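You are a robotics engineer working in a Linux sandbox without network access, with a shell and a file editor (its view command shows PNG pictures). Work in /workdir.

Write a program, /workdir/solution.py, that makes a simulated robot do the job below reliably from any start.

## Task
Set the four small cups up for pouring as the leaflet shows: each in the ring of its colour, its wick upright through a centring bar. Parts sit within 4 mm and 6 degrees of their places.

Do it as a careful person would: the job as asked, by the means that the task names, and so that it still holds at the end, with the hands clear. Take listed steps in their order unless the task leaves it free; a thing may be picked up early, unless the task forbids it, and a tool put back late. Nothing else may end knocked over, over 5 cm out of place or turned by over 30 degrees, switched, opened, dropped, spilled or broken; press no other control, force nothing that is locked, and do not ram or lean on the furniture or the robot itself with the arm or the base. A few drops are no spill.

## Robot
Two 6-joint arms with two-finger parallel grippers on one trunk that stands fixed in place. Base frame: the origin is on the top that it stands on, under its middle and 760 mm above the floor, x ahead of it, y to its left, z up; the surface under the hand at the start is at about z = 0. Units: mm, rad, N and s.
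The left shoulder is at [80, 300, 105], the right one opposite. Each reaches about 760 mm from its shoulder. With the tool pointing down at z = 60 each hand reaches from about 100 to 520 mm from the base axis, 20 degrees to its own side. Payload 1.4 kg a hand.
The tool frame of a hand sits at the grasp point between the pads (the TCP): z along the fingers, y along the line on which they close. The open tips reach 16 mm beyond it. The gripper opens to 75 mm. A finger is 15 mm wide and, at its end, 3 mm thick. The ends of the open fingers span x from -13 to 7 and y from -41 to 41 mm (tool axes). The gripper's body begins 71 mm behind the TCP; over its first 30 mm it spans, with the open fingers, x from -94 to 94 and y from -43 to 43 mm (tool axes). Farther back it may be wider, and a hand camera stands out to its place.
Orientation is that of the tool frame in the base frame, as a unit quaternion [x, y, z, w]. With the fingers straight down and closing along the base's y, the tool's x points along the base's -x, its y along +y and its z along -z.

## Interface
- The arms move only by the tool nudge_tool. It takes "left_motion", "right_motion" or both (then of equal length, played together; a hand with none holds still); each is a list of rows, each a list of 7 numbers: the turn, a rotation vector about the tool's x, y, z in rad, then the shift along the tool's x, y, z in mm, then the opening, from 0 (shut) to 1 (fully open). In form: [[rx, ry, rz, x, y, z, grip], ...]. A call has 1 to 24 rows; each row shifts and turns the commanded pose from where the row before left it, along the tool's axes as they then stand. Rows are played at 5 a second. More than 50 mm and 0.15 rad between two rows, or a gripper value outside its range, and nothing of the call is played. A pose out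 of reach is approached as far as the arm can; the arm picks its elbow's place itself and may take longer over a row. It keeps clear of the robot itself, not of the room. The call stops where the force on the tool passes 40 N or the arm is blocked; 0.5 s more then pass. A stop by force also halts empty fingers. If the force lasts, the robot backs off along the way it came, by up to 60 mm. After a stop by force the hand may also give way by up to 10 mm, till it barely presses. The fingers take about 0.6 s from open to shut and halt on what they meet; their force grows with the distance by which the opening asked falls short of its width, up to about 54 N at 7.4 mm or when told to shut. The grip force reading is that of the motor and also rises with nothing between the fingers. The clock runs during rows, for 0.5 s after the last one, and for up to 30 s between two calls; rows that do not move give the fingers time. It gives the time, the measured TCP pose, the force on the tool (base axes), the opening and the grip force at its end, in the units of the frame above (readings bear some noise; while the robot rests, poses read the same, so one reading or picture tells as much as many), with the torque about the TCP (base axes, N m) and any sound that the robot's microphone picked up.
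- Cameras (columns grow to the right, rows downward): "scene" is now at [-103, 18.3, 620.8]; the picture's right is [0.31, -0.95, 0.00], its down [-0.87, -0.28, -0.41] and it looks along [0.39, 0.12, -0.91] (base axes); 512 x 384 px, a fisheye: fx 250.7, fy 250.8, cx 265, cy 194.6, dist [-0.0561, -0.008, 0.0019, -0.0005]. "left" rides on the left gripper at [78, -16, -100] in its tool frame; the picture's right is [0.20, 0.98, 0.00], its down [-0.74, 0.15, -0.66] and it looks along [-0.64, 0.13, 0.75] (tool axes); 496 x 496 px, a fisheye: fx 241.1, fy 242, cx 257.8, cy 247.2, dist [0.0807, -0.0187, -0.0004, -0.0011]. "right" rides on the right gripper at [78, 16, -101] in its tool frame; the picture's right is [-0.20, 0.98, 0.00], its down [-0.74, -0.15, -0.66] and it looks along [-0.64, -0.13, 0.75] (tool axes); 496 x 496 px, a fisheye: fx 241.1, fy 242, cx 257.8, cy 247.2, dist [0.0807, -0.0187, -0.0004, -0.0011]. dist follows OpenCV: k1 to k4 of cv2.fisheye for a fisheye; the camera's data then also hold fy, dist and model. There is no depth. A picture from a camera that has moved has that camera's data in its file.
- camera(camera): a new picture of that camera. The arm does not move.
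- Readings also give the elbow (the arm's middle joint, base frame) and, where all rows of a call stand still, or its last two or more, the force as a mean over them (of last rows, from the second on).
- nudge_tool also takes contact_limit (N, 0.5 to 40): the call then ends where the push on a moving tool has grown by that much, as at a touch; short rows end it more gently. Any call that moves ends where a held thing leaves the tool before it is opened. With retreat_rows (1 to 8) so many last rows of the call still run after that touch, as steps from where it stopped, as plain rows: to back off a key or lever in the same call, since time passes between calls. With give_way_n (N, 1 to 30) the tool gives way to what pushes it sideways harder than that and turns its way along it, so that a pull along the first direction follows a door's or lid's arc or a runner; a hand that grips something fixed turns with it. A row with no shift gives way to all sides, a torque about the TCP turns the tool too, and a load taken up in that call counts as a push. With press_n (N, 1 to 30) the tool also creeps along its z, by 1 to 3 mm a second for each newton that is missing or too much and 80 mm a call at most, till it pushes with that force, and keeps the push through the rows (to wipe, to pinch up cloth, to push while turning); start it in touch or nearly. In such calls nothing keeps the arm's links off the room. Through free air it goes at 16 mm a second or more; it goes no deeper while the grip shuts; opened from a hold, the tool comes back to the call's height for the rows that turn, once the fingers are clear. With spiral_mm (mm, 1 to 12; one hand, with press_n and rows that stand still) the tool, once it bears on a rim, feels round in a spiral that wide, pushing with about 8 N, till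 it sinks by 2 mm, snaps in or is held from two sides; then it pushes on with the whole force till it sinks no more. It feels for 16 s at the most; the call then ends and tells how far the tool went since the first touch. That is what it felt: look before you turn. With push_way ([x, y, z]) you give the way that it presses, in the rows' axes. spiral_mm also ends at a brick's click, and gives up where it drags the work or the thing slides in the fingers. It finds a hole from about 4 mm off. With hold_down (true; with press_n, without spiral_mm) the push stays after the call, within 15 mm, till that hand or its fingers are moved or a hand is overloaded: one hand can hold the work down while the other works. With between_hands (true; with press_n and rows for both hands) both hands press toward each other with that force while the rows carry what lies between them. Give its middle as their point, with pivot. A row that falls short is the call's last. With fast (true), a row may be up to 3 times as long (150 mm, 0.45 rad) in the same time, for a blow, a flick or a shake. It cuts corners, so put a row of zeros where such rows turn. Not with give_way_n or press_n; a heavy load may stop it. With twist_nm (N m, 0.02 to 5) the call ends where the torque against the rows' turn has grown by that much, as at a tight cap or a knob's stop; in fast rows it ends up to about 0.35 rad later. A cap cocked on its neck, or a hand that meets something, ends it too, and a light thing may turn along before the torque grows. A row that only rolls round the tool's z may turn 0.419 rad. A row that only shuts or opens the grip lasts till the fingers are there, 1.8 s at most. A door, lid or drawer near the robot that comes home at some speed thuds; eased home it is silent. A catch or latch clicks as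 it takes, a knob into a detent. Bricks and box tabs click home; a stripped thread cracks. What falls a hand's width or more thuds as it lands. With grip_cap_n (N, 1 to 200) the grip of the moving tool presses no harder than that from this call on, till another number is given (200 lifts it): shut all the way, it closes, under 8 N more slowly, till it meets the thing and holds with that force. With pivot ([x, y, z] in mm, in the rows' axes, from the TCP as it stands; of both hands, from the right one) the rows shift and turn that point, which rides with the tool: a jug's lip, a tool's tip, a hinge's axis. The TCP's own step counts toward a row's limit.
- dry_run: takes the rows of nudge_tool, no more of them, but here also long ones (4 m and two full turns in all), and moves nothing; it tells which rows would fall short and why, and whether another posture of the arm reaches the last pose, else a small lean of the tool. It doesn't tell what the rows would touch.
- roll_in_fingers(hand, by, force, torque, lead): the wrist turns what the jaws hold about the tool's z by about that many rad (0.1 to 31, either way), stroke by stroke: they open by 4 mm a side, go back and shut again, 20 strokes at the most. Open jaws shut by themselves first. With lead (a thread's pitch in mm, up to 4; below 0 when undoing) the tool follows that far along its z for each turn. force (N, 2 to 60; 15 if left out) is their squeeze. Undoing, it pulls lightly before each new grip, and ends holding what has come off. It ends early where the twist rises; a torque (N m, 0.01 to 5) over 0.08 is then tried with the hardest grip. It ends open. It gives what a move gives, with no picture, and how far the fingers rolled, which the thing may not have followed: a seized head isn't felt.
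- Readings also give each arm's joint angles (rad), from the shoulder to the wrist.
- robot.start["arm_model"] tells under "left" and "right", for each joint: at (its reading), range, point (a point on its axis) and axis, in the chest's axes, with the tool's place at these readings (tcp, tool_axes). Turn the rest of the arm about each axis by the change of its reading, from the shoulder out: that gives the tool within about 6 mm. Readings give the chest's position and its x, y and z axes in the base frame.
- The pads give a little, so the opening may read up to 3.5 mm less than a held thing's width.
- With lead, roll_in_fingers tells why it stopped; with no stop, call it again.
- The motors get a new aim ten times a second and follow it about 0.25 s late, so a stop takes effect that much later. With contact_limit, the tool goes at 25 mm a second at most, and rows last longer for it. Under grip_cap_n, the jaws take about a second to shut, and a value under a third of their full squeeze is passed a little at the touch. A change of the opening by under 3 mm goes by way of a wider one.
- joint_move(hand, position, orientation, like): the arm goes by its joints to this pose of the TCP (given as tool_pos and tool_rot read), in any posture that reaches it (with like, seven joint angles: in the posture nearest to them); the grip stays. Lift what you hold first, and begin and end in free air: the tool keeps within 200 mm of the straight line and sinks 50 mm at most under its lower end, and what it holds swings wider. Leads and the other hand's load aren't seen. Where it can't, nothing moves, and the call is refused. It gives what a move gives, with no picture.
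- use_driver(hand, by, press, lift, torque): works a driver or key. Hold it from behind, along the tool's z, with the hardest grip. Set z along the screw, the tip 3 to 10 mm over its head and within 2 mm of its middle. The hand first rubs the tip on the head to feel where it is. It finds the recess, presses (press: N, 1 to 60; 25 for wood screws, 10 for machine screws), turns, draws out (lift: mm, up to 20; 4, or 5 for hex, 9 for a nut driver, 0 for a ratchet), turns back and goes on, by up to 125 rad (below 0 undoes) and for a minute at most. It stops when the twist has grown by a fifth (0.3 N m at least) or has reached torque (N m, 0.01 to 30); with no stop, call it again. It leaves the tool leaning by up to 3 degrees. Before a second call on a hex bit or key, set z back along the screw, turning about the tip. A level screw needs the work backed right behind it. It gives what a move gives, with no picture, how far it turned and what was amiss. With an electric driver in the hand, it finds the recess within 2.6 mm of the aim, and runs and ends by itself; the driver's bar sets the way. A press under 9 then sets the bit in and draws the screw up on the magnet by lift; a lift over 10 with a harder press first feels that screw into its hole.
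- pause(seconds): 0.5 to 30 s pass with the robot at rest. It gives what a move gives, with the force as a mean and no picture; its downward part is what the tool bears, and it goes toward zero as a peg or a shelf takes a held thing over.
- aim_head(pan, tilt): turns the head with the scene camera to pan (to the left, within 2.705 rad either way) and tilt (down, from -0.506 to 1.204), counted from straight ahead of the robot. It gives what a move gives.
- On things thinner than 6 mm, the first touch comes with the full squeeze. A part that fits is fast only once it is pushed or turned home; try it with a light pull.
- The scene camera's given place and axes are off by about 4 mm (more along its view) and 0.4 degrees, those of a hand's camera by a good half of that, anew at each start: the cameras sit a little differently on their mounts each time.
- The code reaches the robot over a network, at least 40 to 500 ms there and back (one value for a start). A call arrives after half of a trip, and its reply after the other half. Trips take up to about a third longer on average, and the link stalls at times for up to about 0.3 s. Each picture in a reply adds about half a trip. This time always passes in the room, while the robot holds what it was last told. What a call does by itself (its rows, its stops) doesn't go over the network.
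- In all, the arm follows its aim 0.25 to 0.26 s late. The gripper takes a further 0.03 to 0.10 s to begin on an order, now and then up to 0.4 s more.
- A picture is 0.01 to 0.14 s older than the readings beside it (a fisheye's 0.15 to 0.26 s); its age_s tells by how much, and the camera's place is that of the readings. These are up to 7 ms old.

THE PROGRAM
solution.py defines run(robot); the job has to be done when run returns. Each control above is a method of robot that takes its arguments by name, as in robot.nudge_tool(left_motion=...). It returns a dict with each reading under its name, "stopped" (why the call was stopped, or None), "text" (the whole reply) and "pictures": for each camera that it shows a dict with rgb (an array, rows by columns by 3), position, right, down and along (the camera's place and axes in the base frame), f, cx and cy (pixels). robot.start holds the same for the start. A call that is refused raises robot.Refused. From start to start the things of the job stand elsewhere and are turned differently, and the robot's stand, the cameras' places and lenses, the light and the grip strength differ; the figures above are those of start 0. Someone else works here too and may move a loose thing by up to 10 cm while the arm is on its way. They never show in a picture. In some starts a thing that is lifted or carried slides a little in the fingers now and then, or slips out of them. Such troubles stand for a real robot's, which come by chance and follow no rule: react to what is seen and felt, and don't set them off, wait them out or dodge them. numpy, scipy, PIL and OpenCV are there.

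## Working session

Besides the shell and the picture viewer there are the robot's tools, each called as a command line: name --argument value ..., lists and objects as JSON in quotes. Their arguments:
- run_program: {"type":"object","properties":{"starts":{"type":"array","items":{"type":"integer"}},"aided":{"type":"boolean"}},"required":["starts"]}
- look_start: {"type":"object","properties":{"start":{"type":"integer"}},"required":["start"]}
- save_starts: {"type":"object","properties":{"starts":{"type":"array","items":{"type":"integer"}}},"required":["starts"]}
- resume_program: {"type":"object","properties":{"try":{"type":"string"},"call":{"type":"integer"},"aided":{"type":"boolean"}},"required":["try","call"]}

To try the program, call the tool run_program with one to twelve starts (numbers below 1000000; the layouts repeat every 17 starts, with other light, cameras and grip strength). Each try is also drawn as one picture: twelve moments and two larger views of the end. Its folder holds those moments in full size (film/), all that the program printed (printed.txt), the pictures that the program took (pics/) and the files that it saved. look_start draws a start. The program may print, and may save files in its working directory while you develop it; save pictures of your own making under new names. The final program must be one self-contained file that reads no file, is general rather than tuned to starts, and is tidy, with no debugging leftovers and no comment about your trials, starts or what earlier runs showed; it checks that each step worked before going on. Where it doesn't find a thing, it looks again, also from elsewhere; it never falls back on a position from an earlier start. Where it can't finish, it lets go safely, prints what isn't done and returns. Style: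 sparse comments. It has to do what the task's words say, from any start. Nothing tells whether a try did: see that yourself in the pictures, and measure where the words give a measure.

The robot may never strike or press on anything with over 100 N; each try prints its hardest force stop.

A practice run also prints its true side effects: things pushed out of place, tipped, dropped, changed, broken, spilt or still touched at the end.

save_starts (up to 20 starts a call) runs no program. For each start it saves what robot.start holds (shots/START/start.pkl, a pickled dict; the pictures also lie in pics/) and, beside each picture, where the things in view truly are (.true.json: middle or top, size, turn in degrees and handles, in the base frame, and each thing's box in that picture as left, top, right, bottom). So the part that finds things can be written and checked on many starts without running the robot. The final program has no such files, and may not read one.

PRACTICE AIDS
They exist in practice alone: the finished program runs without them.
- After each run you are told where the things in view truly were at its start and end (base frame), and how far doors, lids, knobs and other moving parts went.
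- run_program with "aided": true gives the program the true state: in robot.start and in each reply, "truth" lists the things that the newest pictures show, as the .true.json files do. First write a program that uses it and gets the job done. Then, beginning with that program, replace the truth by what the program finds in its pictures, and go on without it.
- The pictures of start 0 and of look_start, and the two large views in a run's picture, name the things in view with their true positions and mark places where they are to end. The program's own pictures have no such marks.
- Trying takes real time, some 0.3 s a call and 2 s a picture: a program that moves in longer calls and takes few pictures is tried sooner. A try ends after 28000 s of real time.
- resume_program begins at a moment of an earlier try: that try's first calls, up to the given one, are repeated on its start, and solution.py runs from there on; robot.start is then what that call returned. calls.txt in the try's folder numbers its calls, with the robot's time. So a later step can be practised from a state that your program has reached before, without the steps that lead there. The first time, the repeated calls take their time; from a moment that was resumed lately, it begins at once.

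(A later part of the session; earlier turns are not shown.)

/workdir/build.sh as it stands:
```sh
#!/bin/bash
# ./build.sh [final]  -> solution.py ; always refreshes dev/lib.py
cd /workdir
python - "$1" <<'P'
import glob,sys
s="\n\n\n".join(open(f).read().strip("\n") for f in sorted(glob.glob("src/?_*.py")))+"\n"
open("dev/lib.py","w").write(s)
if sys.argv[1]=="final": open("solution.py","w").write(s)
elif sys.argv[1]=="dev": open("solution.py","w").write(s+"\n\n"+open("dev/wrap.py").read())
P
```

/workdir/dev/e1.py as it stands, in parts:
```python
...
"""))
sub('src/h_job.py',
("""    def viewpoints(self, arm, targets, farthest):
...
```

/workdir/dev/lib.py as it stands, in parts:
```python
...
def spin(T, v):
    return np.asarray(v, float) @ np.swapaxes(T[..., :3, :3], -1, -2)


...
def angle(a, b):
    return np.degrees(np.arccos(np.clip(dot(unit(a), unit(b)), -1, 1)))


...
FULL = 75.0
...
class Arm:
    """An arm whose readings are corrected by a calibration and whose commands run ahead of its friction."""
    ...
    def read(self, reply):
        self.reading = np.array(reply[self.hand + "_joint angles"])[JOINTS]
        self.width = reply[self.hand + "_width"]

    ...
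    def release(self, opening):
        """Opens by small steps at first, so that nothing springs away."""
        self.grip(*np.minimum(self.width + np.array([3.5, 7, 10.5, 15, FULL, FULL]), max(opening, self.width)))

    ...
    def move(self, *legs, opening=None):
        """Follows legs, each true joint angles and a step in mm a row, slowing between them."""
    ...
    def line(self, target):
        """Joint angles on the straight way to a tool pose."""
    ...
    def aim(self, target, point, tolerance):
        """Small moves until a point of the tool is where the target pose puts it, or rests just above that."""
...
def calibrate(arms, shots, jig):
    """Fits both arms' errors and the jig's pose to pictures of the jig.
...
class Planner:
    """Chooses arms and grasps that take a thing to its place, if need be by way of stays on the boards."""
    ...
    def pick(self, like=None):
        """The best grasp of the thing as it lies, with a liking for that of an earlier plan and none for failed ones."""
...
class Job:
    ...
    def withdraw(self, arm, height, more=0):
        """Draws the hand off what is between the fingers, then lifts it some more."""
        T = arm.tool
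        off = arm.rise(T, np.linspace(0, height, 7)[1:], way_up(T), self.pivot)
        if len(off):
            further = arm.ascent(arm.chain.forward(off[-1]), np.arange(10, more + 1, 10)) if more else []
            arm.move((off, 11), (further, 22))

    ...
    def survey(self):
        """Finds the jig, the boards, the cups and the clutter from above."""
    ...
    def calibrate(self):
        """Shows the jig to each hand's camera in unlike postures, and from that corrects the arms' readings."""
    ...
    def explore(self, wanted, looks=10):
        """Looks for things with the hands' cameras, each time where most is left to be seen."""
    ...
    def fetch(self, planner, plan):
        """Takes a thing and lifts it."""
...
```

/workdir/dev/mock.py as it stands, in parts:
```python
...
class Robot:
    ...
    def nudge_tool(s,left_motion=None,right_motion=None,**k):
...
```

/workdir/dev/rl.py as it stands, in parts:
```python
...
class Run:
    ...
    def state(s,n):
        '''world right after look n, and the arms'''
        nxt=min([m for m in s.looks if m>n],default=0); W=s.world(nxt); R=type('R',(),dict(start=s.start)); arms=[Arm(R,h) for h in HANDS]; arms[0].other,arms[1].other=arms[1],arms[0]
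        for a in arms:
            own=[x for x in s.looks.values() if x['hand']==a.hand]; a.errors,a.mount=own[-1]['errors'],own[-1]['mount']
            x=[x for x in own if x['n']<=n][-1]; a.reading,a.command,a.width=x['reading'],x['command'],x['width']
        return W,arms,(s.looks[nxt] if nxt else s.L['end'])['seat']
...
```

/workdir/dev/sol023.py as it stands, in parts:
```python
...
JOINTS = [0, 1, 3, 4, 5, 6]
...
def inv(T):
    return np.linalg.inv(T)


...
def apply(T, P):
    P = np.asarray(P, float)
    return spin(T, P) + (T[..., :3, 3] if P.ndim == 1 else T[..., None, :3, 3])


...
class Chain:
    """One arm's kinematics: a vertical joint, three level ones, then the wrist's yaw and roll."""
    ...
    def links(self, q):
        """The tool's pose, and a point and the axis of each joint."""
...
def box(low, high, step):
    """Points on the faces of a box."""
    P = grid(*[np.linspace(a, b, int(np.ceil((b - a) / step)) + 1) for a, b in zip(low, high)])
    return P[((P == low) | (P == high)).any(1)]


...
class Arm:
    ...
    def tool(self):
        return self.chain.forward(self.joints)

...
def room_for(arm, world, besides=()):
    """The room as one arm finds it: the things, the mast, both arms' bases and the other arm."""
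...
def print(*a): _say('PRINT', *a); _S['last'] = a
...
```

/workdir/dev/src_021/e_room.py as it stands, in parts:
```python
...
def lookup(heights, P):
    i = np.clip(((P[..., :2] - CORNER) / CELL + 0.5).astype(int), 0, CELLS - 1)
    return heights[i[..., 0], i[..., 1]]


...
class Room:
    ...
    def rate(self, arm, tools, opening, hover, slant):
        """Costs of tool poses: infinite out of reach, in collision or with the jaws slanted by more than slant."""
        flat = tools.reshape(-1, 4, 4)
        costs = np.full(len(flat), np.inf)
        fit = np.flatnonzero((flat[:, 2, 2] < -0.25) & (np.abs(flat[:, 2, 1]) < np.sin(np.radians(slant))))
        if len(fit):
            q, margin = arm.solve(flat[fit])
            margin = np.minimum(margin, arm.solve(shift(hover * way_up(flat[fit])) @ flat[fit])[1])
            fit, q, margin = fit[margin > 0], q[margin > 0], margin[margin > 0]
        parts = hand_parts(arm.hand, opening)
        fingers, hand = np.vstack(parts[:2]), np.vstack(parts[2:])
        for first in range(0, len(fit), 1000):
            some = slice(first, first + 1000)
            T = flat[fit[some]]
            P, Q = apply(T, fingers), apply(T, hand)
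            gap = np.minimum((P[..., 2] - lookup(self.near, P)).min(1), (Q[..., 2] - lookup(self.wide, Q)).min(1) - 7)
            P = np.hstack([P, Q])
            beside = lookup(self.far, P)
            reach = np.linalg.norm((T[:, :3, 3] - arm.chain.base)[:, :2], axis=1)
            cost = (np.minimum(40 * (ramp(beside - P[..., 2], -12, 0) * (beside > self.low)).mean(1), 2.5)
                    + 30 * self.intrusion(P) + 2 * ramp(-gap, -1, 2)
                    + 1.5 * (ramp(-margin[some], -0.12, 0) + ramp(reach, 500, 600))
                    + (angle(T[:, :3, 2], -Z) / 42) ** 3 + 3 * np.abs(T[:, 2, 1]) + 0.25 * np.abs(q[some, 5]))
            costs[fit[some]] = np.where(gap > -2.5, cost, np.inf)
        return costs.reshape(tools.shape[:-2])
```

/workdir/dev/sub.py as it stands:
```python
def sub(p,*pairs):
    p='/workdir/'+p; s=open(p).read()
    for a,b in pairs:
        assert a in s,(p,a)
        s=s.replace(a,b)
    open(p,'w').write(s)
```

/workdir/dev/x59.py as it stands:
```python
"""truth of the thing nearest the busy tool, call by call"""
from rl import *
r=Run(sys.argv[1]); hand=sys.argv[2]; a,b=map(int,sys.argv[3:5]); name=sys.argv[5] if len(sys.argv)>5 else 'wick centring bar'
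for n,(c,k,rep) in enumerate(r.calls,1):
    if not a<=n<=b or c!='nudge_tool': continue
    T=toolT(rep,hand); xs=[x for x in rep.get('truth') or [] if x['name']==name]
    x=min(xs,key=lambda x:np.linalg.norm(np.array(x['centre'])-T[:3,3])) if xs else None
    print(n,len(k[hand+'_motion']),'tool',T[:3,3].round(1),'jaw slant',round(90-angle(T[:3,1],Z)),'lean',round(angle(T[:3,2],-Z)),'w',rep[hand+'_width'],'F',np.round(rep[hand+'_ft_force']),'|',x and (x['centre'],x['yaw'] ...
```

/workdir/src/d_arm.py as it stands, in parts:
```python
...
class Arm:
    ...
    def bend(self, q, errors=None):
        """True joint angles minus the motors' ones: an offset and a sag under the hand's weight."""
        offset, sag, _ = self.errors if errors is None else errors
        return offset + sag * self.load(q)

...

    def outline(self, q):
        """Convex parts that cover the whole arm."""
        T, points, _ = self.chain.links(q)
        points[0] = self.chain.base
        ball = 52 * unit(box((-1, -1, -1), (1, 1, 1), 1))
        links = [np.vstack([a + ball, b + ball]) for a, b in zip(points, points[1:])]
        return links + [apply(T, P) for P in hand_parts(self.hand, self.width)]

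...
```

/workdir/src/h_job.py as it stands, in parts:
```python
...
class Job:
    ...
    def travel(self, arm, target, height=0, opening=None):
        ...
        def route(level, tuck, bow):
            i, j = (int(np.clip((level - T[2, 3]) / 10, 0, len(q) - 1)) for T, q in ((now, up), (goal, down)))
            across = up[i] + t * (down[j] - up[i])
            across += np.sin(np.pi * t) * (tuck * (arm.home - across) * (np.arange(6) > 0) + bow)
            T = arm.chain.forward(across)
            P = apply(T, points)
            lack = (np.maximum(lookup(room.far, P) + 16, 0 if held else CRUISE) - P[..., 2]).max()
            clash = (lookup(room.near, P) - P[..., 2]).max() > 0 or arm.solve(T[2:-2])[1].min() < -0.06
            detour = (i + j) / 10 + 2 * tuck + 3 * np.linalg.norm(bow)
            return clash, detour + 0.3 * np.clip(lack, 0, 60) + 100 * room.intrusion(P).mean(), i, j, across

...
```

```bash
cd /workdir/dev; timeout 100 python x59.py 023_start203 left 152 200 'small casting cup'; timeout 100 python - <<'EOF'
from rl import *
r=Run('023_start203')
for n in range(168,182):
    c,k,rep=r.calls[n-1]
    print(n,c,rep.get('stopped'),np.round(rep.get('left_joint angles',0),2),rep.get('left_elbow'), [l for l in rep['text'].split('\n') if 'lean' in l or 'blocked' in l][:2])
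print(r.start['arm_model']['left'])
EOF
```

```text
152 5 tool [165.5 297.5  85.5] jaw slant 19 lean 32 w 74.9 F [-3.  1. -2.] | ([139.0, 296.0, 25.0], -94.0, 83)
154 6 tool [139.2 282.8  82.2] jaw slant 20 lean 32 w 74.9 F [ 3.  0. -0.] | ([139.0, 296.0, 25.0], -94.0, 83)
155 14 tool [142.1 297.3  26.4] jaw slant 19 lean 35 w 74.9 F [ 1. -3.  6.] | ([139.0, 296.0, 25.0], -94.0, 83)
156 3 tool [142.1 297.3  26.3] jaw slant 19 lean 34 w 74.9 F [ 0. -2.  7.] | ([139.0, 296.0, 25.0], -94.0, 83)
157 3 tool [142.1 297.4  26.2] jaw slant 19 lean 35 w 74.9 F [-0. -2.  8.] | ([139.0, 296.0, 25.0], -94.0, 83)
158 7 tool [145.1 298.7  23.1] jaw slant 20 lean 34 w 44.0 F [ 0. -1.  3.] | ([140.0, 298.0, 25.0], -94.0, 83)
159 11 tool [160.1 278.8  67.8] jaw slant 19 lean 29 w 44.0 F [ 3.  2. -4.] | ([155.0, 279.0, 68.0], -124.0, 112)
161 24 tool [230.9 257.1 108.5] jaw slant 21 lean 38 w 44.0 F [0. 0. 2.] | ([234.0, 265.0, 109.0], 150.0, 119)
162 9 tool [253.4 202.4 110. ] jaw slant 6 lean 48 w 44.0 F [-1. -0.  2.] | ([262.0, 207.0, 111.0], 118.0, 106)
164 5 tool [239.7 210.4  77.1] jaw slant 6 lean 51 w 44.0 F [1. 0. 2.] | ([249.0, 215.0, 78.0], 120.0, 104)
166 4 tool [239.5 209.4  70.8] jaw slant 5 lean 51 w 44.0 F [-0.  1.  3.] | ([249.0, 214.0, 71.0], 119.0, 103)
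167 3 tool [236.1 213.3  70.9] jaw slant 4 lean 51 w 44.0 F [ 1. -3. -2.] | ([245.0, 217.0, 71.0], 119.0, 103)
168 3 tool [240.6 211.2  70.1] jaw slant 5 lean 51 w 44.0 F [-2. -0. -2.] | ([249.0, 215.0, 70.0], 118.0, 103)
169 3 tool [238.1 212.9  69.1] jaw slant 4 lean 51 w 44.0 F [ 1.  3. -1.] | ([247.0, 217.0, 70.0], 118.0, 103)
170 3 tool [238.7 212.   71.7] jaw slant 5 lean 51 w 44.0 F [ 0.  0. -3.] | ([248.0, 217.0, 72.0], 119.0, 103)
171 3 tool [236.6 211.4  69.9] jaw slant 4 lean 51 w 44.0 F [ 0.  3. -1.] | ([246.0, 216.0, 71.0], 118.0, 103)
172 9 tool [236.9 207.1  48. ] jaw slant 7 lean 50 w 44.1 F [-0.  2. 11.] | ([247.0, 212.0, 49.0], 118.0, 104)
173 4 tool [238.3 207.5  48.1] jaw slant 6 lean 50 w 43.9 F [-6.  0. 14.] | ([248.0, 211.0, 50.0], 118.0, 104)
174 4 tool [238.6 207.3  48.3] jaw slant 6 lean 50 w 43.8 F [-5.  0. 14.] | ([248.0, 211.0, 50.0], 118.0, 104)
175 3 tool [238.9 207.6  49.2] jaw slant 6 lean 50 w 44.0 F [-2. -2.  8.] | ([248.0, 211.0, 50.0], 118.0, 104)
176 4 tool [238.7 207.7  49.1] jaw slant 6 lean 50 w 44.0 F [-2.  2.  6.] | ([248.0, 211.0, 50.0], 118.0, 104)
177 4 tool [242.  203.9  50.9] jaw slant 2 lean 50 w 44.3 F [-2.  3.  2.] | ([252.0, 206.0, 51.0], 113.0, 104)
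179 7 tool [244.5 206.4  82.8] jaw slant 1 lean 50 w 44.3 F [-1. -1. -2.] | ([253.0, 209.0, 83.0], 113.0, 104)
181 24 tool [251.3 168.5  89.7] jaw slant -2 lean 2 w 44.3 F [-4.  1. -2.] | ([243.0, 173.0, 87.0], -159.0, 152)
182 22 tool [350.6 172.2 111.6] jaw slant 4 lean 48 w 44.3 F [ 1. -0.  2.] | ([348.0, 162.0, 121.0], -17.0, 104)
184 6 tool [351.3 169.1  65.9] jaw slant 3 lean 48 w 44.3 F [1. 0. 3.] | ([350.0, 161.0, 75.0], -17.0, 104)
186 4 tool [353.5 170.9  59.2] jaw slant 3 lean 48 w 44.3 F [ 0. -0.  1.] | ([351.0, 161.0, 69.0], -17.0, 104)
187 8 tool [352.6 169.5  41.5] jaw slant 4 lean 48 w 44.3 F [-2.  4. 11.] | ([351.0, 161.0, 52.0], -15.0, 104)
188 4 tool [354.2 171.7  42.7] jaw slant 4 lean 49 w 44.2 F [-2.  2. 15.] | ([353.0, 162.0, 53.0], -14.0, 103)
189 4 tool [353.8 170.4  42.5] jaw slant 4 lean 49 w 44.1 F [-1.  2. 16.] | ([353.0, 162.0, 54.0], -14.0, 103)
190 3 tool [353.8 170.6  42.6] jaw slant 4 lean 49 w 44.1 F [-2.  1. 15.] | ([353.0, 162.0, 54.0], -13.0, 103)
191 3 tool [353.6 170.4  42.6] jaw slant 4 lean 49 w 44.4 F [-3.  2. 15.] | ([353.0, 162.0, 54.0], -13.0, 103)
192 3 tool [353.6 170.4  42.7] jaw slant 4 lean 49 w 44.4 F [-2.  2. 14.] | ([353.0, 162.0, 54.0], -13.0, 102)
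193 3 tool [353.4 170.1  42.7] jaw slant 4 lean 49 w 44.1 F [-1.  3. 16.] | ([353.0, 162.0, 54.0], -14.0, 103)
194 6 tool [364.9 170.   46.7] jaw slant 0 lean 50 w 74.6 F [ 4.  4. 15.] | ([357.0, 167.0, 34.0], 7.0, 84)
195 10 tool [361.2 169.9 120.2] jaw slant -1 lean 49 w 74.7 F [ 0. -0. -2.] | ([356.0, 167.0, 34.0], 7.0, 84)
196 1 tool [360.9 169.8 120.3] jaw slant -1 lean 49 w 74.7 F [-0.  0. -2.] | ([356.0, 167.0, 34.0], 7.0, 84)
198 24 tool [257.1 489.4 258.5] jaw slant -26 lean 29 w 74.7 F [ 0. -1. -2.] | ([356.0, 167.0, 34.0], 7.0, 84)
199 14 tool [ 83.  552.9 211.9] jaw slant -1 lean 21 w 74.7 F [1. 2. 3.] | ([356.0, 167.0, 34.0], 7.0, 84)
168 nudge_tool None [ 1.24  0.11  0.    2.39  1.1   2.36 -0.86] [76.7, 256.4, 367.6] []
169 nudge_tool None [ 1.24  0.12  0.    2.39  1.11  2.35 -0.85] [72.3, 250.7, 369.0] []
170 nudge_tool None [ 1.24  0.1   0.    2.39  1.12  2.36 -0.84] [75.1, 256.1, 369.5] []
171 nudge_tool None [ 1.25  0.11  0.    2.39  1.12  2.35 -0.84] [74.8, 255.8, 368.0] []
172 nudge_tool None [ 1.26  0.16  0.    2.43  1.    2.35 -0.83] [75.9, 240.9, 365.9] ['the left forearm leant on something, up to 17 N']
173 nudge_tool None [ 1.25  0.16  0.    2.43  0.99  2.35 -0.84] [79.7, 239.6, 367.5] ['the left forearm leant on something, up to 23 N']
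174 nudge_tool None [ 1.25  0.16  0.    2.43  0.99  2.36 -0.84] [79.7, 239.6, 367.5] ['the left forearm leant on something, up to 12 N']
175 nudge_tool None [ 1.25  0.16  0.    2.43  1.    2.36 -0.84] [79.7, 239.6, 367.5] ['the left forearm leant on something, up to 17 N']
176 nudge_tool None [ 1.25  0.16  0.    2.43  1.    2.36 -0.84] [79.7, 239.6, 367.5] ['the left forearm leant on something, up to 27 N']
177 nudge_tool stopped in row 1 (left hand): the arm was blocked (forearm on something outside); the commanded pose is now the measured one [ 1.25  0.16  0.    2.42  1.    2.35 -0.94] [78.1, 239.9, 365.0] ['the left forearm leant on something, up to 59 N', 'stopped in row 1 (left hand): the arm was blocked (forearm on something outside); the commanded pose is now the measured one']
178 joint_move None [ 1.25  0.16  0.    2.42  1.01  2.36 -0.93] [80.3, 241.0, 364.5] ['the left forearm leant on something, up to 41 N']
179 nudge_tool None [ 1.23  0.07  0.    2.36  1.16  2.36 -0.95] [73.4, 264.0, 367.8] []
180 camera None 0 None []
181 nudge_tool None [0.52 0.02 0.   1.95 1.18 1.53 0.28] [78.4, 290.8, 368.9] []
{'at': [0.00977, 0.43581, 0.0, 1.3179, 1.38195, 1.55352, 0.01868], 'range': [[-2.58309, 3.01942], [-1.53589, 2.05949], [0.0, 0.0], [0.03491, 3.05433], [-1.53589, 1.53589], [0.03491, 3.10669], [-2.05949, 2.05949]], 'point': [[60.0, 300.0, -40.9], [80.0, 299.8, 0.0], [80.0, 299.8, 0.0], [191.4, 298.7, 239.4], [443.3, 296.2, 253.8], [483.2, 295.9, 180.0], [443.9, 295.6, 144.5]], 'axis': [[0.0, 0.0, -1.0], [0.0098, 1.0, 0.0], [0.0, 0.0, 0.0], [0.0098, 1.0, 0.0], [0.0098, 1.0, 0.0], [0.9999, -0.0098, 0.006], [-0.0058, 0.0173, 0.9998]], 'slides': [False, False, False, False, False, False, False], 'tcp': [400.7, 293.0, 13.3], 'tool_axes': [[-0.9999, -0.0089, -0.0056], [-0.0088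, 0.9998, -0.0173], [0.0058, -0.0173, -0.9998]]}
```

```bash
cd /workdir/dev; cat > x81.py <<'EOF'
from rl import *
r=Run(sys.argv[1]); h=sys.argv[2]
ch=Chain(r.start,h)
for n in map(int,sys.argv[3:]):
    rep=r.calls[n-1][2]; q=np.array(rep[h+'_joint angles'])[JOINTS]
    T,P,A=ch.links(q); print(n,q.round(2),'tool',T[:3,3].round(),'\n',P.round().tolist())
print([(x['name'],x['centre'] if 'centre' in x else x) for x in r.start.get('truth',[])][:40])
EOF
timeout 100 python x81.py 023_start203 left 171 172 177; ls ../runs/023_start203 ../runs/023_start203/film; python rl.py 023_start203 165 180
```

```text
171 [ 1.25  0.11  2.39  1.12  2.35 -0.84] tool [237. 211.  70.] 
 [[60.0, 300.0, 64.0], [66.0, 281.0, 105.0], [75.0, 254.0, 368.0], [136.0, 69.0, 207.0], [136.0, 68.0, 123.0], [145.0, 120.0, 119.0]]
172 [ 1.26  0.16  2.43  1.    2.35 -0.83] tool [237. 207.  48.] 
 [[60.0, 300.0, 64.0], [66.0, 281.0, 105.0], [79.0, 241.0, 366.0], [135.0, 69.0, 189.0], [136.0, 66.0, 105.0], [145.0, 117.0, 99.0]]
177 [ 1.25  0.16  2.42  1.    2.35 -0.94] tool [242. 204.  51.] 
 [[60.0, 300.0, 64.0], [66.0, 281.0, 105.0], [79.0, 241.0, 366.0], [136.0, 69.0, 191.0], [138.0, 65.0, 107.0], [147.0, 117.0, 101.0]]
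[('pouring jig', [226.0, -18.0, 14.0]), ('small casting cup', [140.0, 161.0, 25.0]), ('short waxed wick', [220.0, -348.0, 52.0]), ('wick centring bar', [170.0, -249.0, 11.0]), ('small casting cup', [139.0, 296.0, 25.0]), ('short waxed wick', [280.0, -348.0, 52.0]), ('wick centring bar', [408.0, -399.0, 11.0]), ('small casting cup', [436.0, 177.0, 40.0]), ('short waxed wick', [340.0, -348.0, 52.0]), ('wick centring bar', [399.0, -243.0, 15.0]), ('small casting cup', [333.0, 294.0, 40.0]), ('short waxed wick', [400.0, -348.0, 52.0]), ('wick centring bar', [460.0, -230.0, 6.0]), ('wick bar board', [310.0, -290.0, 5.0]), ('casting cup board', [323.0, 213.0, 5.0]), ('craft stick', [382.0, 415.0, 1.0])]
../runs/023_start203:
calls.txt
film
film.png
log.pkl
pics
printed.txt
solution.py
trace.txt

../runs/023_start203/film:
00_0s.png
01_42s.png
02_68s.png
03_110s.png
04_143s.png
05_224s.png
06_319s.png
07_467s.png
08_575s.png
09_803s.png
10_946s.png
11_1078s.png
```

View /workdir/runs/023_start203/film.png

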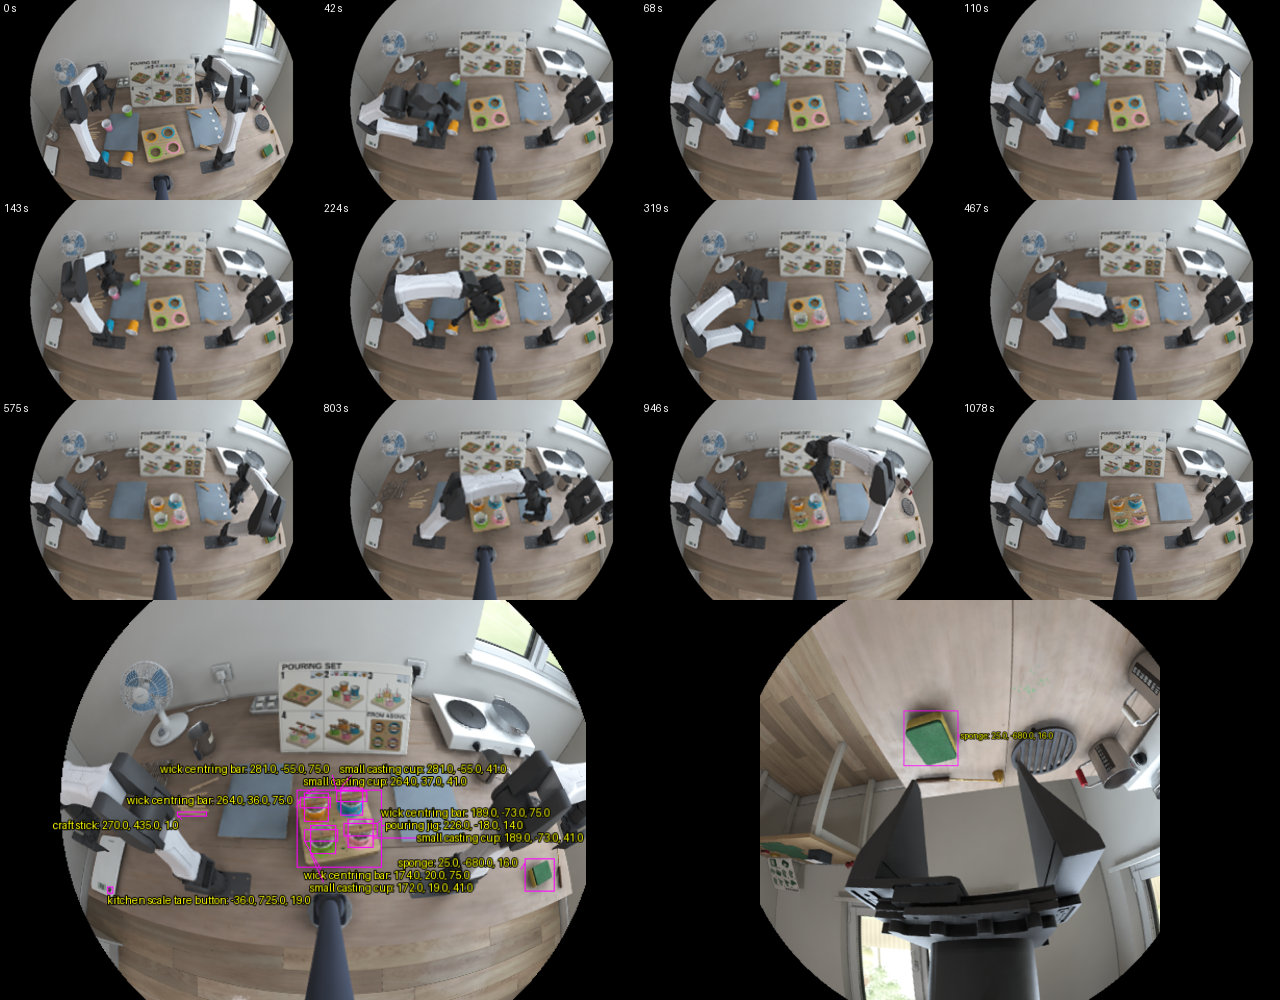

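```bash
cd /workdir/dev; python - <<'EOF'
import cv2,numpy as np
a=cv2.imread('/workdir/runs/023_start203/film/07_467s.png'); print(a.shape)
h,w=a.shape[:2]
cv2.imwrite('m.png',cv2.resize(a[h//4:h*7//8,w//8:w*5//8+40],None,fx=3,fy=3,interpolation=cv2.INTER_CUBIC))
EOF
timeout 100 python - <<'EOF'
import sys; sys.path.insert(0,'/workdir/dev')
from rl import *
r=Run('023_start203'); ch=Chain(r.start,'left')
print(ch.point.round(1),ch.axis.round(2),ch.wrist,ch.tool.round(1))
for n in (171,172,177):
    rep=r.calls[n-1][2]; q=np.array(rep['left_joint angles'])[JOINTS]
    T,P,A=ch.links(q); print(apply(T@inv(ch.tool),ch.wrist).round(), apply(inv(ch.tool),ch.wrist).round(), A[4].round(2))
    print([(x['name'],x['centre'],x['tilt']) for x in rep.get('truth') or [] if 'cup' in x['name'] or 'jig' in x['name']])
EOF
```

```text
(400, 640, 3)
[[ 60.  300.   64.2]
 [ 80.  300.  105.1]
 [ 79.9 300.  369.2]
 [325.  299.9 429.1]
 [399.1 300.  468.6]
 [434.3 300.  429.1]] [[ 0.  0. -1.]
 [ 0.  1.  0.]
 [ 0.  1.  0.]
 [ 0.  1. -0.]
 [-0. -0.  1.]
 [-1. -0. -0.]] [399.06 300.04 429.09] [[  0.   -0.    1.  565.3]
 [ -0.    1.    0.  300. ]
 [ -1.   -0.    0.  385.1]
 [  0.    0.    0.    1. ]]
[125. 101. 141.] [ -44.    0. -166.] [ 0.28 -0.84 -0.46]
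[('pouring jig', [226.0, -18.0, 14.0], 0), ('small casting cup', [264.0, 36.0, 41.0], 0), ('small casting cup', [246.0, 216.0, 71.0], 103), ('small casting cup', [169.0, 20.0, 43.0], 4), ('small casting cup', [189.0, -74.0, 41.0], 0), ('casting cup board', [323.0, 213.0, 5.0], 0)]
[125.  99. 122.] [ -44.    0. -166.] [ 0.28 -0.86 -0.43]
[('pouring jig', [226.0, -18.0, 14.0], 0), ('small casting cup', [264.0, 36.0, 41.0], 0), ('small casting cup', [247.0, 212.0, 49.0], 104), ('small casting cup', [166.0, 22.0, 43.0], 18), ('small casting cup', [189.0, -74.0, 41.0], 0), ('casting cup board', [323.0, 213.0, 5.0], 0)]
[127.  99. 124.] [ -44.    0. -166.] [ 0.28 -0.86 -0.43]
[('pouring jig', [226.0, -18.0, 14.0], 0), ('small casting cup', [264.0, 36.0, 41.0], 0), ('small casting cup', [252.0, 206.0, 51.0], 104), ('small casting cup', [166.0, 22.0, 43.0], 17), ('small casting cup', [189.0, -74.0, 41.0], 0), ('casting cup board', [323.0, 213.0, 5.0], 0)]
```

View /workdir/dev/m.png

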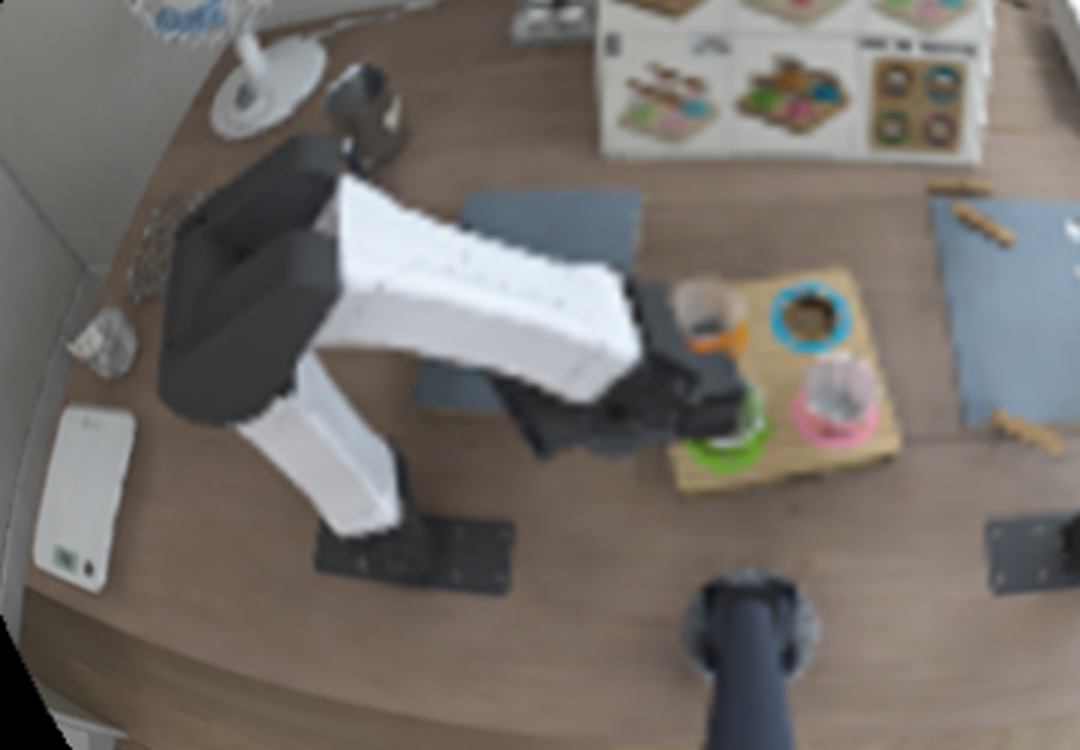

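```bash
cd /workdir/dev; rm -rf src_023; cp -r ../src src_023; python - <<'EOF'
from sub import sub
sub('src/d_arm.py',('''    def outline(self, q):
''','''    def knuckle(self, q):
        """Points on the link that carries the wrist's yaw motor."""
        _, points, axes = self.chain.links(q)
        frame = np.stack([np.cross(axes[..., 3, :], axes[..., 4, :]), axes[..., 3, :], axes[..., 4, :]], -2)
        return points[..., 4:5, :] + box((-100, -34, -60), (34, 34, 58), 35) @ frame

    def outline(self, q):
'''))
sub('src/e_room.py',('P, Q = apply(T, fingers), apply(T, hand)','P, Q = apply(T, fingers), np.hstack([apply(T, hand), arm.knuckle(q[some])])'))
sub('src/h_job.py',('''            P = apply(T, points)
''','''            P = np.hstack([apply(T, points), arm.knuckle(across)])
'''))
EOF
cd ..; ./build.sh; cd dev; timeout 100 python - <<'EOF'
from rl import *
r=Run('023_start203'); W,arms,seat=r.state(165); a=arms[0]
room=room_for(a,W)
for n in (162,164,166,171,172,177):
    q=np.array(r.calls[n-1][2]['left_joint angles'])[JOINTS]; P=a.knuckle(q+a.bend(q)); print(n,P.shape,(P[:,2]-lookup(room.wide,P)).min().round(),P[:,2].min().round())
EOF
./tr.sh 023_start186 136 240 200
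```

```text
162 (66, 3) 46.0 118.0
164 (66, 3) -0.0 72.0
166 (66, 3) -8.0 64.0
171 (66, 3) -8.0 64.0
172 (66, 3) -25.0 47.0
177 (66, 3) -23.0 49.0
[137 360] level -3.3 sup 0.74 seen 0.79
[137 360] approached left c2.5 [278.3 223.1 31.7] lean 39 j6 108 j7 23 m0.31
[141 366] aimed [0.4 0.2 1.2]
[143 370] aimed [-0.4 -0.8 -0.7]
[144 375] grip 0 w 46.1 f 4.1
[146 378] feel sup 0.88 0.88 w 46.2 seat [-37.1 0.5 33.3] z [70.6 -2.4 -70.8] at [297.2 224.3 92.1] tilt 84 yaw -5 | err [0.2 5.3 -0.9] tt 83
[148 383] feel sup 0.79 0.83 w 46.2 seat [-37.9 0.1 32.7] z [72.9 -1. -68.4] at [266.8 39.3 120.2] tilt 3 yaw 41 | err [0.8 4.3 -2.8] tt 4
[148 383] jig True sup 0.70 seen 0.57 at [226.7 -15.8 27.5] tilt 1 yaw -79 | err [0.7 2.2 -0.5] tt 0
[150 385] feel sup 0.84 0.84 w 46.2 seat [-38.1 0.4 32.5] z [73.3 -1.8 -68. ] at [264.4 39.1 72.1] tilt 0 yaw 40 | err [-0.6 4.1 -1.9] tt 3
[150 385] jig True sup 0.65 seen 0.62 at [225.3 -15.8 28.3] tilt 0 yaw -80 | err [-0.7 2.2 0.3] tt 0
[150 385] approached left c1.8 [261.2 38.1 60. ] lean 47 j6 47 j7 59 m0.29 final=True
[153 390] aimed [0.6 -0.6 -1.5]
[156 395] aimed [0. 0.2 -0.2]
[157 397] grip 50 w 75.0 f 0.1
[159 401] grip 75 w 75.0 f 0.0
[160 401] jig True sup 0.68 seen 0.64 at [227. -15.7 28.6] tilt 0 yaw -79 | err [1. 2.3 0.6] tt 0
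[160 401] judge orange cup True orange 1 in jig [0.8 -0.3 -1.5] sup 0.83 seen 1.00
[160 401] => ring orange in jig [-46.3 47. -19.5]
[160 401] PRINT no way to take the blue cup
[160 401] RECOVER <run_path>.Setback: no way to take the blue cup
[161 418] EXPLORE ['blue cup']
[167 438] level 2.9 sup 0.75 seen 0.96
[167 438] search blue cup True at [144.3 300. 27.9] tilt 83 yaw 171 | err [5.3 4. 2.9] tt 83
[167 438] FETCH blue cup -> blue left c12.5 [150.5 298.7 28.2] lean 33 j6 101 j7 11 m0.02 at [144.3 300. 27.9] tilt 83 yaw 171 | err [5.3 4. 2.9] tt 83
[172 468] level -2.5 sup 0.84 seen 0.46
[172 468] track blue cup True sup 0.63 seen 0.97 at [138. 299.8 24.1] tilt 82 yaw 171 | err [-1. 3.8 -0.9] tt 83
[172 468] PRINT the hand finds no way in
[172 468] RECOVER <run_path>.Setback: the hand finds no way in
[173 472] PRINT no way to take the blue cup
[173 472] RECOVER <run_path>.Setback: no way to take the blue cup
[174 488] EXPLORE ['blue cup']
[179 504] level 5.6 sup 0.79 seen 0.59
[179 504] search blue cup True at [141.7 304. 26.3] tilt 84 yaw 170 | err [2.7 8. 1.3] tt 83
[179 504] FETCH blue cup -> blue left c14.0 [134.3 305. 28.6] lean 39 j6 101 j7 11 m0.01 at [141.7 304. 26.3] tilt 84 yaw 170 | err [2.7 8. 1.3] tt 83
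[185 538] level 1.8 sup 0.58 seen 0.50
[185 538] track blue cup True sup 0.73 seen 0.80 at [138. 300.1 24. ] tilt 81 yaw 170 | err [-1. 4.1 -1. ] tt 83
[187 542] level -1.8 sup 0.79 seen 0.54
[187 542] track blue cup True sup 0.82 seen 0.92 at [138.1 300.6 24.7] tilt 82 yaw 170 | err [-0.9 4.6 -0.3] tt 83
[187 542] approached left c14.2 [144.3 299.2 24.9] lean 34 j6 100 j7 11 m0.04
[188 544] aimed [-1.4 0.2 0.8]
[190 549] aimed [0. 0.5 1.9]
[191 553] grip 0 w 44.4 f 2.8
[193 556] feel sup 0.08 0.08 0.37 0.47 0.45 0.46 0.34 0.20 0.32 0.28 0.26 0.24 0.14 0.26 0.55 0.59 0.61 0.56 0.46 0.27 0.35 0.35 0.29 w 44.4 seat [-17.7 -2.5 -15.8] z [71.5 3.6 69.8] at [155.6 284. 65
[194 563] !! STOPPED stopped in row 24 (left hand): the held thing left the tool; the commanded pose is now the measured one
[194 563] PRINT the left arm stopped: stopped in row 24 (left hand): the held thing left the tool; the commanded pose is now the measured one
[194 563] RECOVER <run_path>.Setback: the left arm stopped: stopped in row 24 (left hand): the held thing left the tool; the commanded pose is now the measured one
[197 566] PRINT the blue cup has left the fingers
[197 566] RECOVER <run_path>.Setback: the blue cup has left the fingers
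[198 570] grip 4 w 74.6 f 0.0
[199 572] EXPLORE ['blue cup']
[201 575] level -1.8 sup 0.00 seen 0.02
[201 575] search blue cup True at [371.2 344.3 26.4] tilt 92 yaw -86 | err [0.2 4.3 -3.6] tt 92
[201 575] FETCH blue cup -> blue left c7.4 [371.9 351.9 27.7] lean 28 j6 118 j7 -82 m0.62 at [371.2 344.3 26.4] tilt 92 yaw -86 | err [0.2 4.3 -3.6] tt 92
[203 594] level -2.2 sup 0.79 seen 0.35
[203 594] track blue cup True sup 0.80 seen 1.00 at [369.8 345.6 26.4] tilt 92 yaw -88 | err [-1.2 5.6 -3.6] tt 92
[205 597] level -3.0 sup 0.77 seen 0.38
[205 597] track blue cup True sup 0.71 seen 1.00 at [369.4 345.8 24.7] tilt 92 yaw -84 | err [-1.6 5.8 -5.3] tt 92
[205 597] approached left c7.5 [370.1 353.4 26. ] lean 28 j6 118 j7 -82 m0.62
[207 600] aimed [-0.7 -0.2 -0.2]
[208 603] aimed [-0.1 1.2 0.5]
[209 607] grip 0 w 45.3 f 4.8
[211 609] feel sup 0.69 0.69 w 45.3 seat [-35.8 -0.1 -21.6] z [85.9 -0.7 51.2] at [364.1 346.3 76.9] tilt 92 yaw 73 | err [-1.9 6.3 -3.1] tt 92
[214 618] feel sup 0.66 0.65 w 45.3 seat [-34.4 0. -18.2] z [87.3 -1.1 48.7] at [234.4 163.1 108.4] tilt 81 yaw 41 | err [0.4 4.1 -3.6] tt 81
[214 618] level -3.2 sup 0.81 seen 0.34
[216 620] feel sup 0.68 0.63 w 45.3 seat [-34.2 -0.2 -18. ] z [87.8 -1.3 47.8] at [238.1 162.9 59.8] tilt 82 yaw 43 | err [-0.9 2.9 -3.2] tt 83
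[216 620] level -3.7 sup 0.77 seen 0.43
[216 620] approached left c6.4 [231.7 159.7 32.2] lean 36 j6 62 j7 49 m0.41
[218 624] aimed [0.5 0.1 0.1]
[219 626] aimed [-0.3 -0.8 0.7]
[220 628] grip 49 w 75.0 f 0.1
[222 632] grip 75 w 75.0 f 0.1
[223 632] level -3.5 sup 0.75 seen 0.34
[223 632] track blue cup True sup 0.76 seen 1.00 at [238.1 162.6 31.8] tilt 83 yaw -135 | err [0.1 1.6 -2.2] tt 83
[223 632] => ring None in jig [-190.6 69. 0.3]
[223 632] FETCH blue cup -> blue right c2.5 [225.2 149.7 31.7] lean 38 j6 107 j7 23 m0.58 at [238.1 162.6 31.8] tilt 83 yaw -135 | err [0.1 1.6 -2.2] tt 83
[229 653] level 2.3 sup 0.69 seen 1.00
[229 653] track blue cup True sup 0.61 seen 1.00 at [240.7 164.2 35.5] tilt 84 yaw -136 | err [2.7 3.2 1.5] tt 83
[231 655] level 1.0 sup 0.70 seen 0.96
[231 655] track blue cup True sup 0.61 seen 1.00 at [241.6 162.1 35.1] tilt 84 yaw -142 | err [3.6 1.1 1.1] tt 83
[231 655] approached right c2.5 [228.6 149.3 34.9] lean 39 j6 108 j7 23 m0.61
[233 659] aimed [1. 0.6 1.6]
[235 663] aimed [0.3 0.5 -0.8]
[236 667] grip 0 w 48.3 f 2.5
[238 669] feel sup 0.79 0.79 w 48.3 seat [-36.3 -0.3 31.2] z [69.6 0.8 -71.8] at [243. 160.9 91.5] tilt 83 yaw 47 | err [4. 1.9 2.5] tt 83
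```

```bash
cd /workdir/dev; cat > exp24.py <<'EOF'
import pickle
def run(robot):
    job = Job(robot); job.survey(); job.calibrate(); w = job.world; job.explore(w.cups)
    off = int(abs(robot.start['left_tool_pos'][2]) * 10 + abs(robot.start['right_tool_pos'][2]) * 10) % 4; out = []
    class Done(Exception): pass
    real = Arm.grip
    CAPS = [1, 1.5, 2, 2.5]
    for k, cup in enumerate(w.cups):
        def grip(arm, *openings, **o):
            if 'grip_cap_n' not in o: return real(arm, *openings, **o)
            res = []; h = arm.hand; T0 = arm.tool
            def call(rows, **o):
                r = robot.nudge_tool(**{h + '_motion': rows}, **o); arm.read(r)
                if r['stopped']: arm.command = arm.reading; arm.adrift = True
                xs = [x for x in r.get('truth') or [] if x['name'] == 'small casting cup']
                x = min(xs, key=lambda x: np.linalg.norm(np.array(x['centre']) - arm.tool[:3, 3])) if xs else None
                cyc.append((r[h + '_width'], r[h + '_gripper_force'], r['stopped'], 'crack' in r['text'], r['time_s'], x and (x['centre'], x['tilt']), r[h + '_tool_pos'])); return r['stopped']
            up = spin(inv(T0), Z); side = spin(inv(T0), Y)
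            for i in range(36):
                cap = CAPS[(i + k + off) % 4]
                cyc = []; res.append((cap, cyc))
                s = call([[0] * 7] * 7, grip_cap_n=cap)
                if not s and arm.width > 30:
                    s = call([[0, 0, 0, *(up * d), 0] for d in [5, 10, 15, 20, 20, 10, 0, -25, 25, -25, 25, 0, 0, -10, -20, -10, 0, 0]])
                    if not s: s = call([[0, 0, 0, *(up * d), 0] for d in [-12, -12, -8, -5, -3, 0]])
                arm.opening = 0
                if s:
                    try: arm.move((arm.line(T0), 8))
                    except Setback: pass
                try: arm.release(FULL)
                except Setback: pass
                if any(c[3] for c in cyc) or cyc[0][0] < 30: break
                try: arm.aim(T0, 8 * Z, 1.5)
                except Setback: pass
            out.append((angle(cup.T[:3, 2], Z), res)); raise Done
        Arm.grip = grip
        try:
            p = Planner(w, job.arms, cup, cup.colour); plan = p.pick()
            if plan.cost < 6: job.fetch(p, plan)
        except Done: job.withdraw(job.busy, 60)
        except Setback as e: print(e)
        pickle.dump(out, open('out.pkl', 'wb'))
EOF
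cd ..; ./build.sh; cat dev/lib.py dev/exp24.py > solution.py
```

```text
(no output)
```

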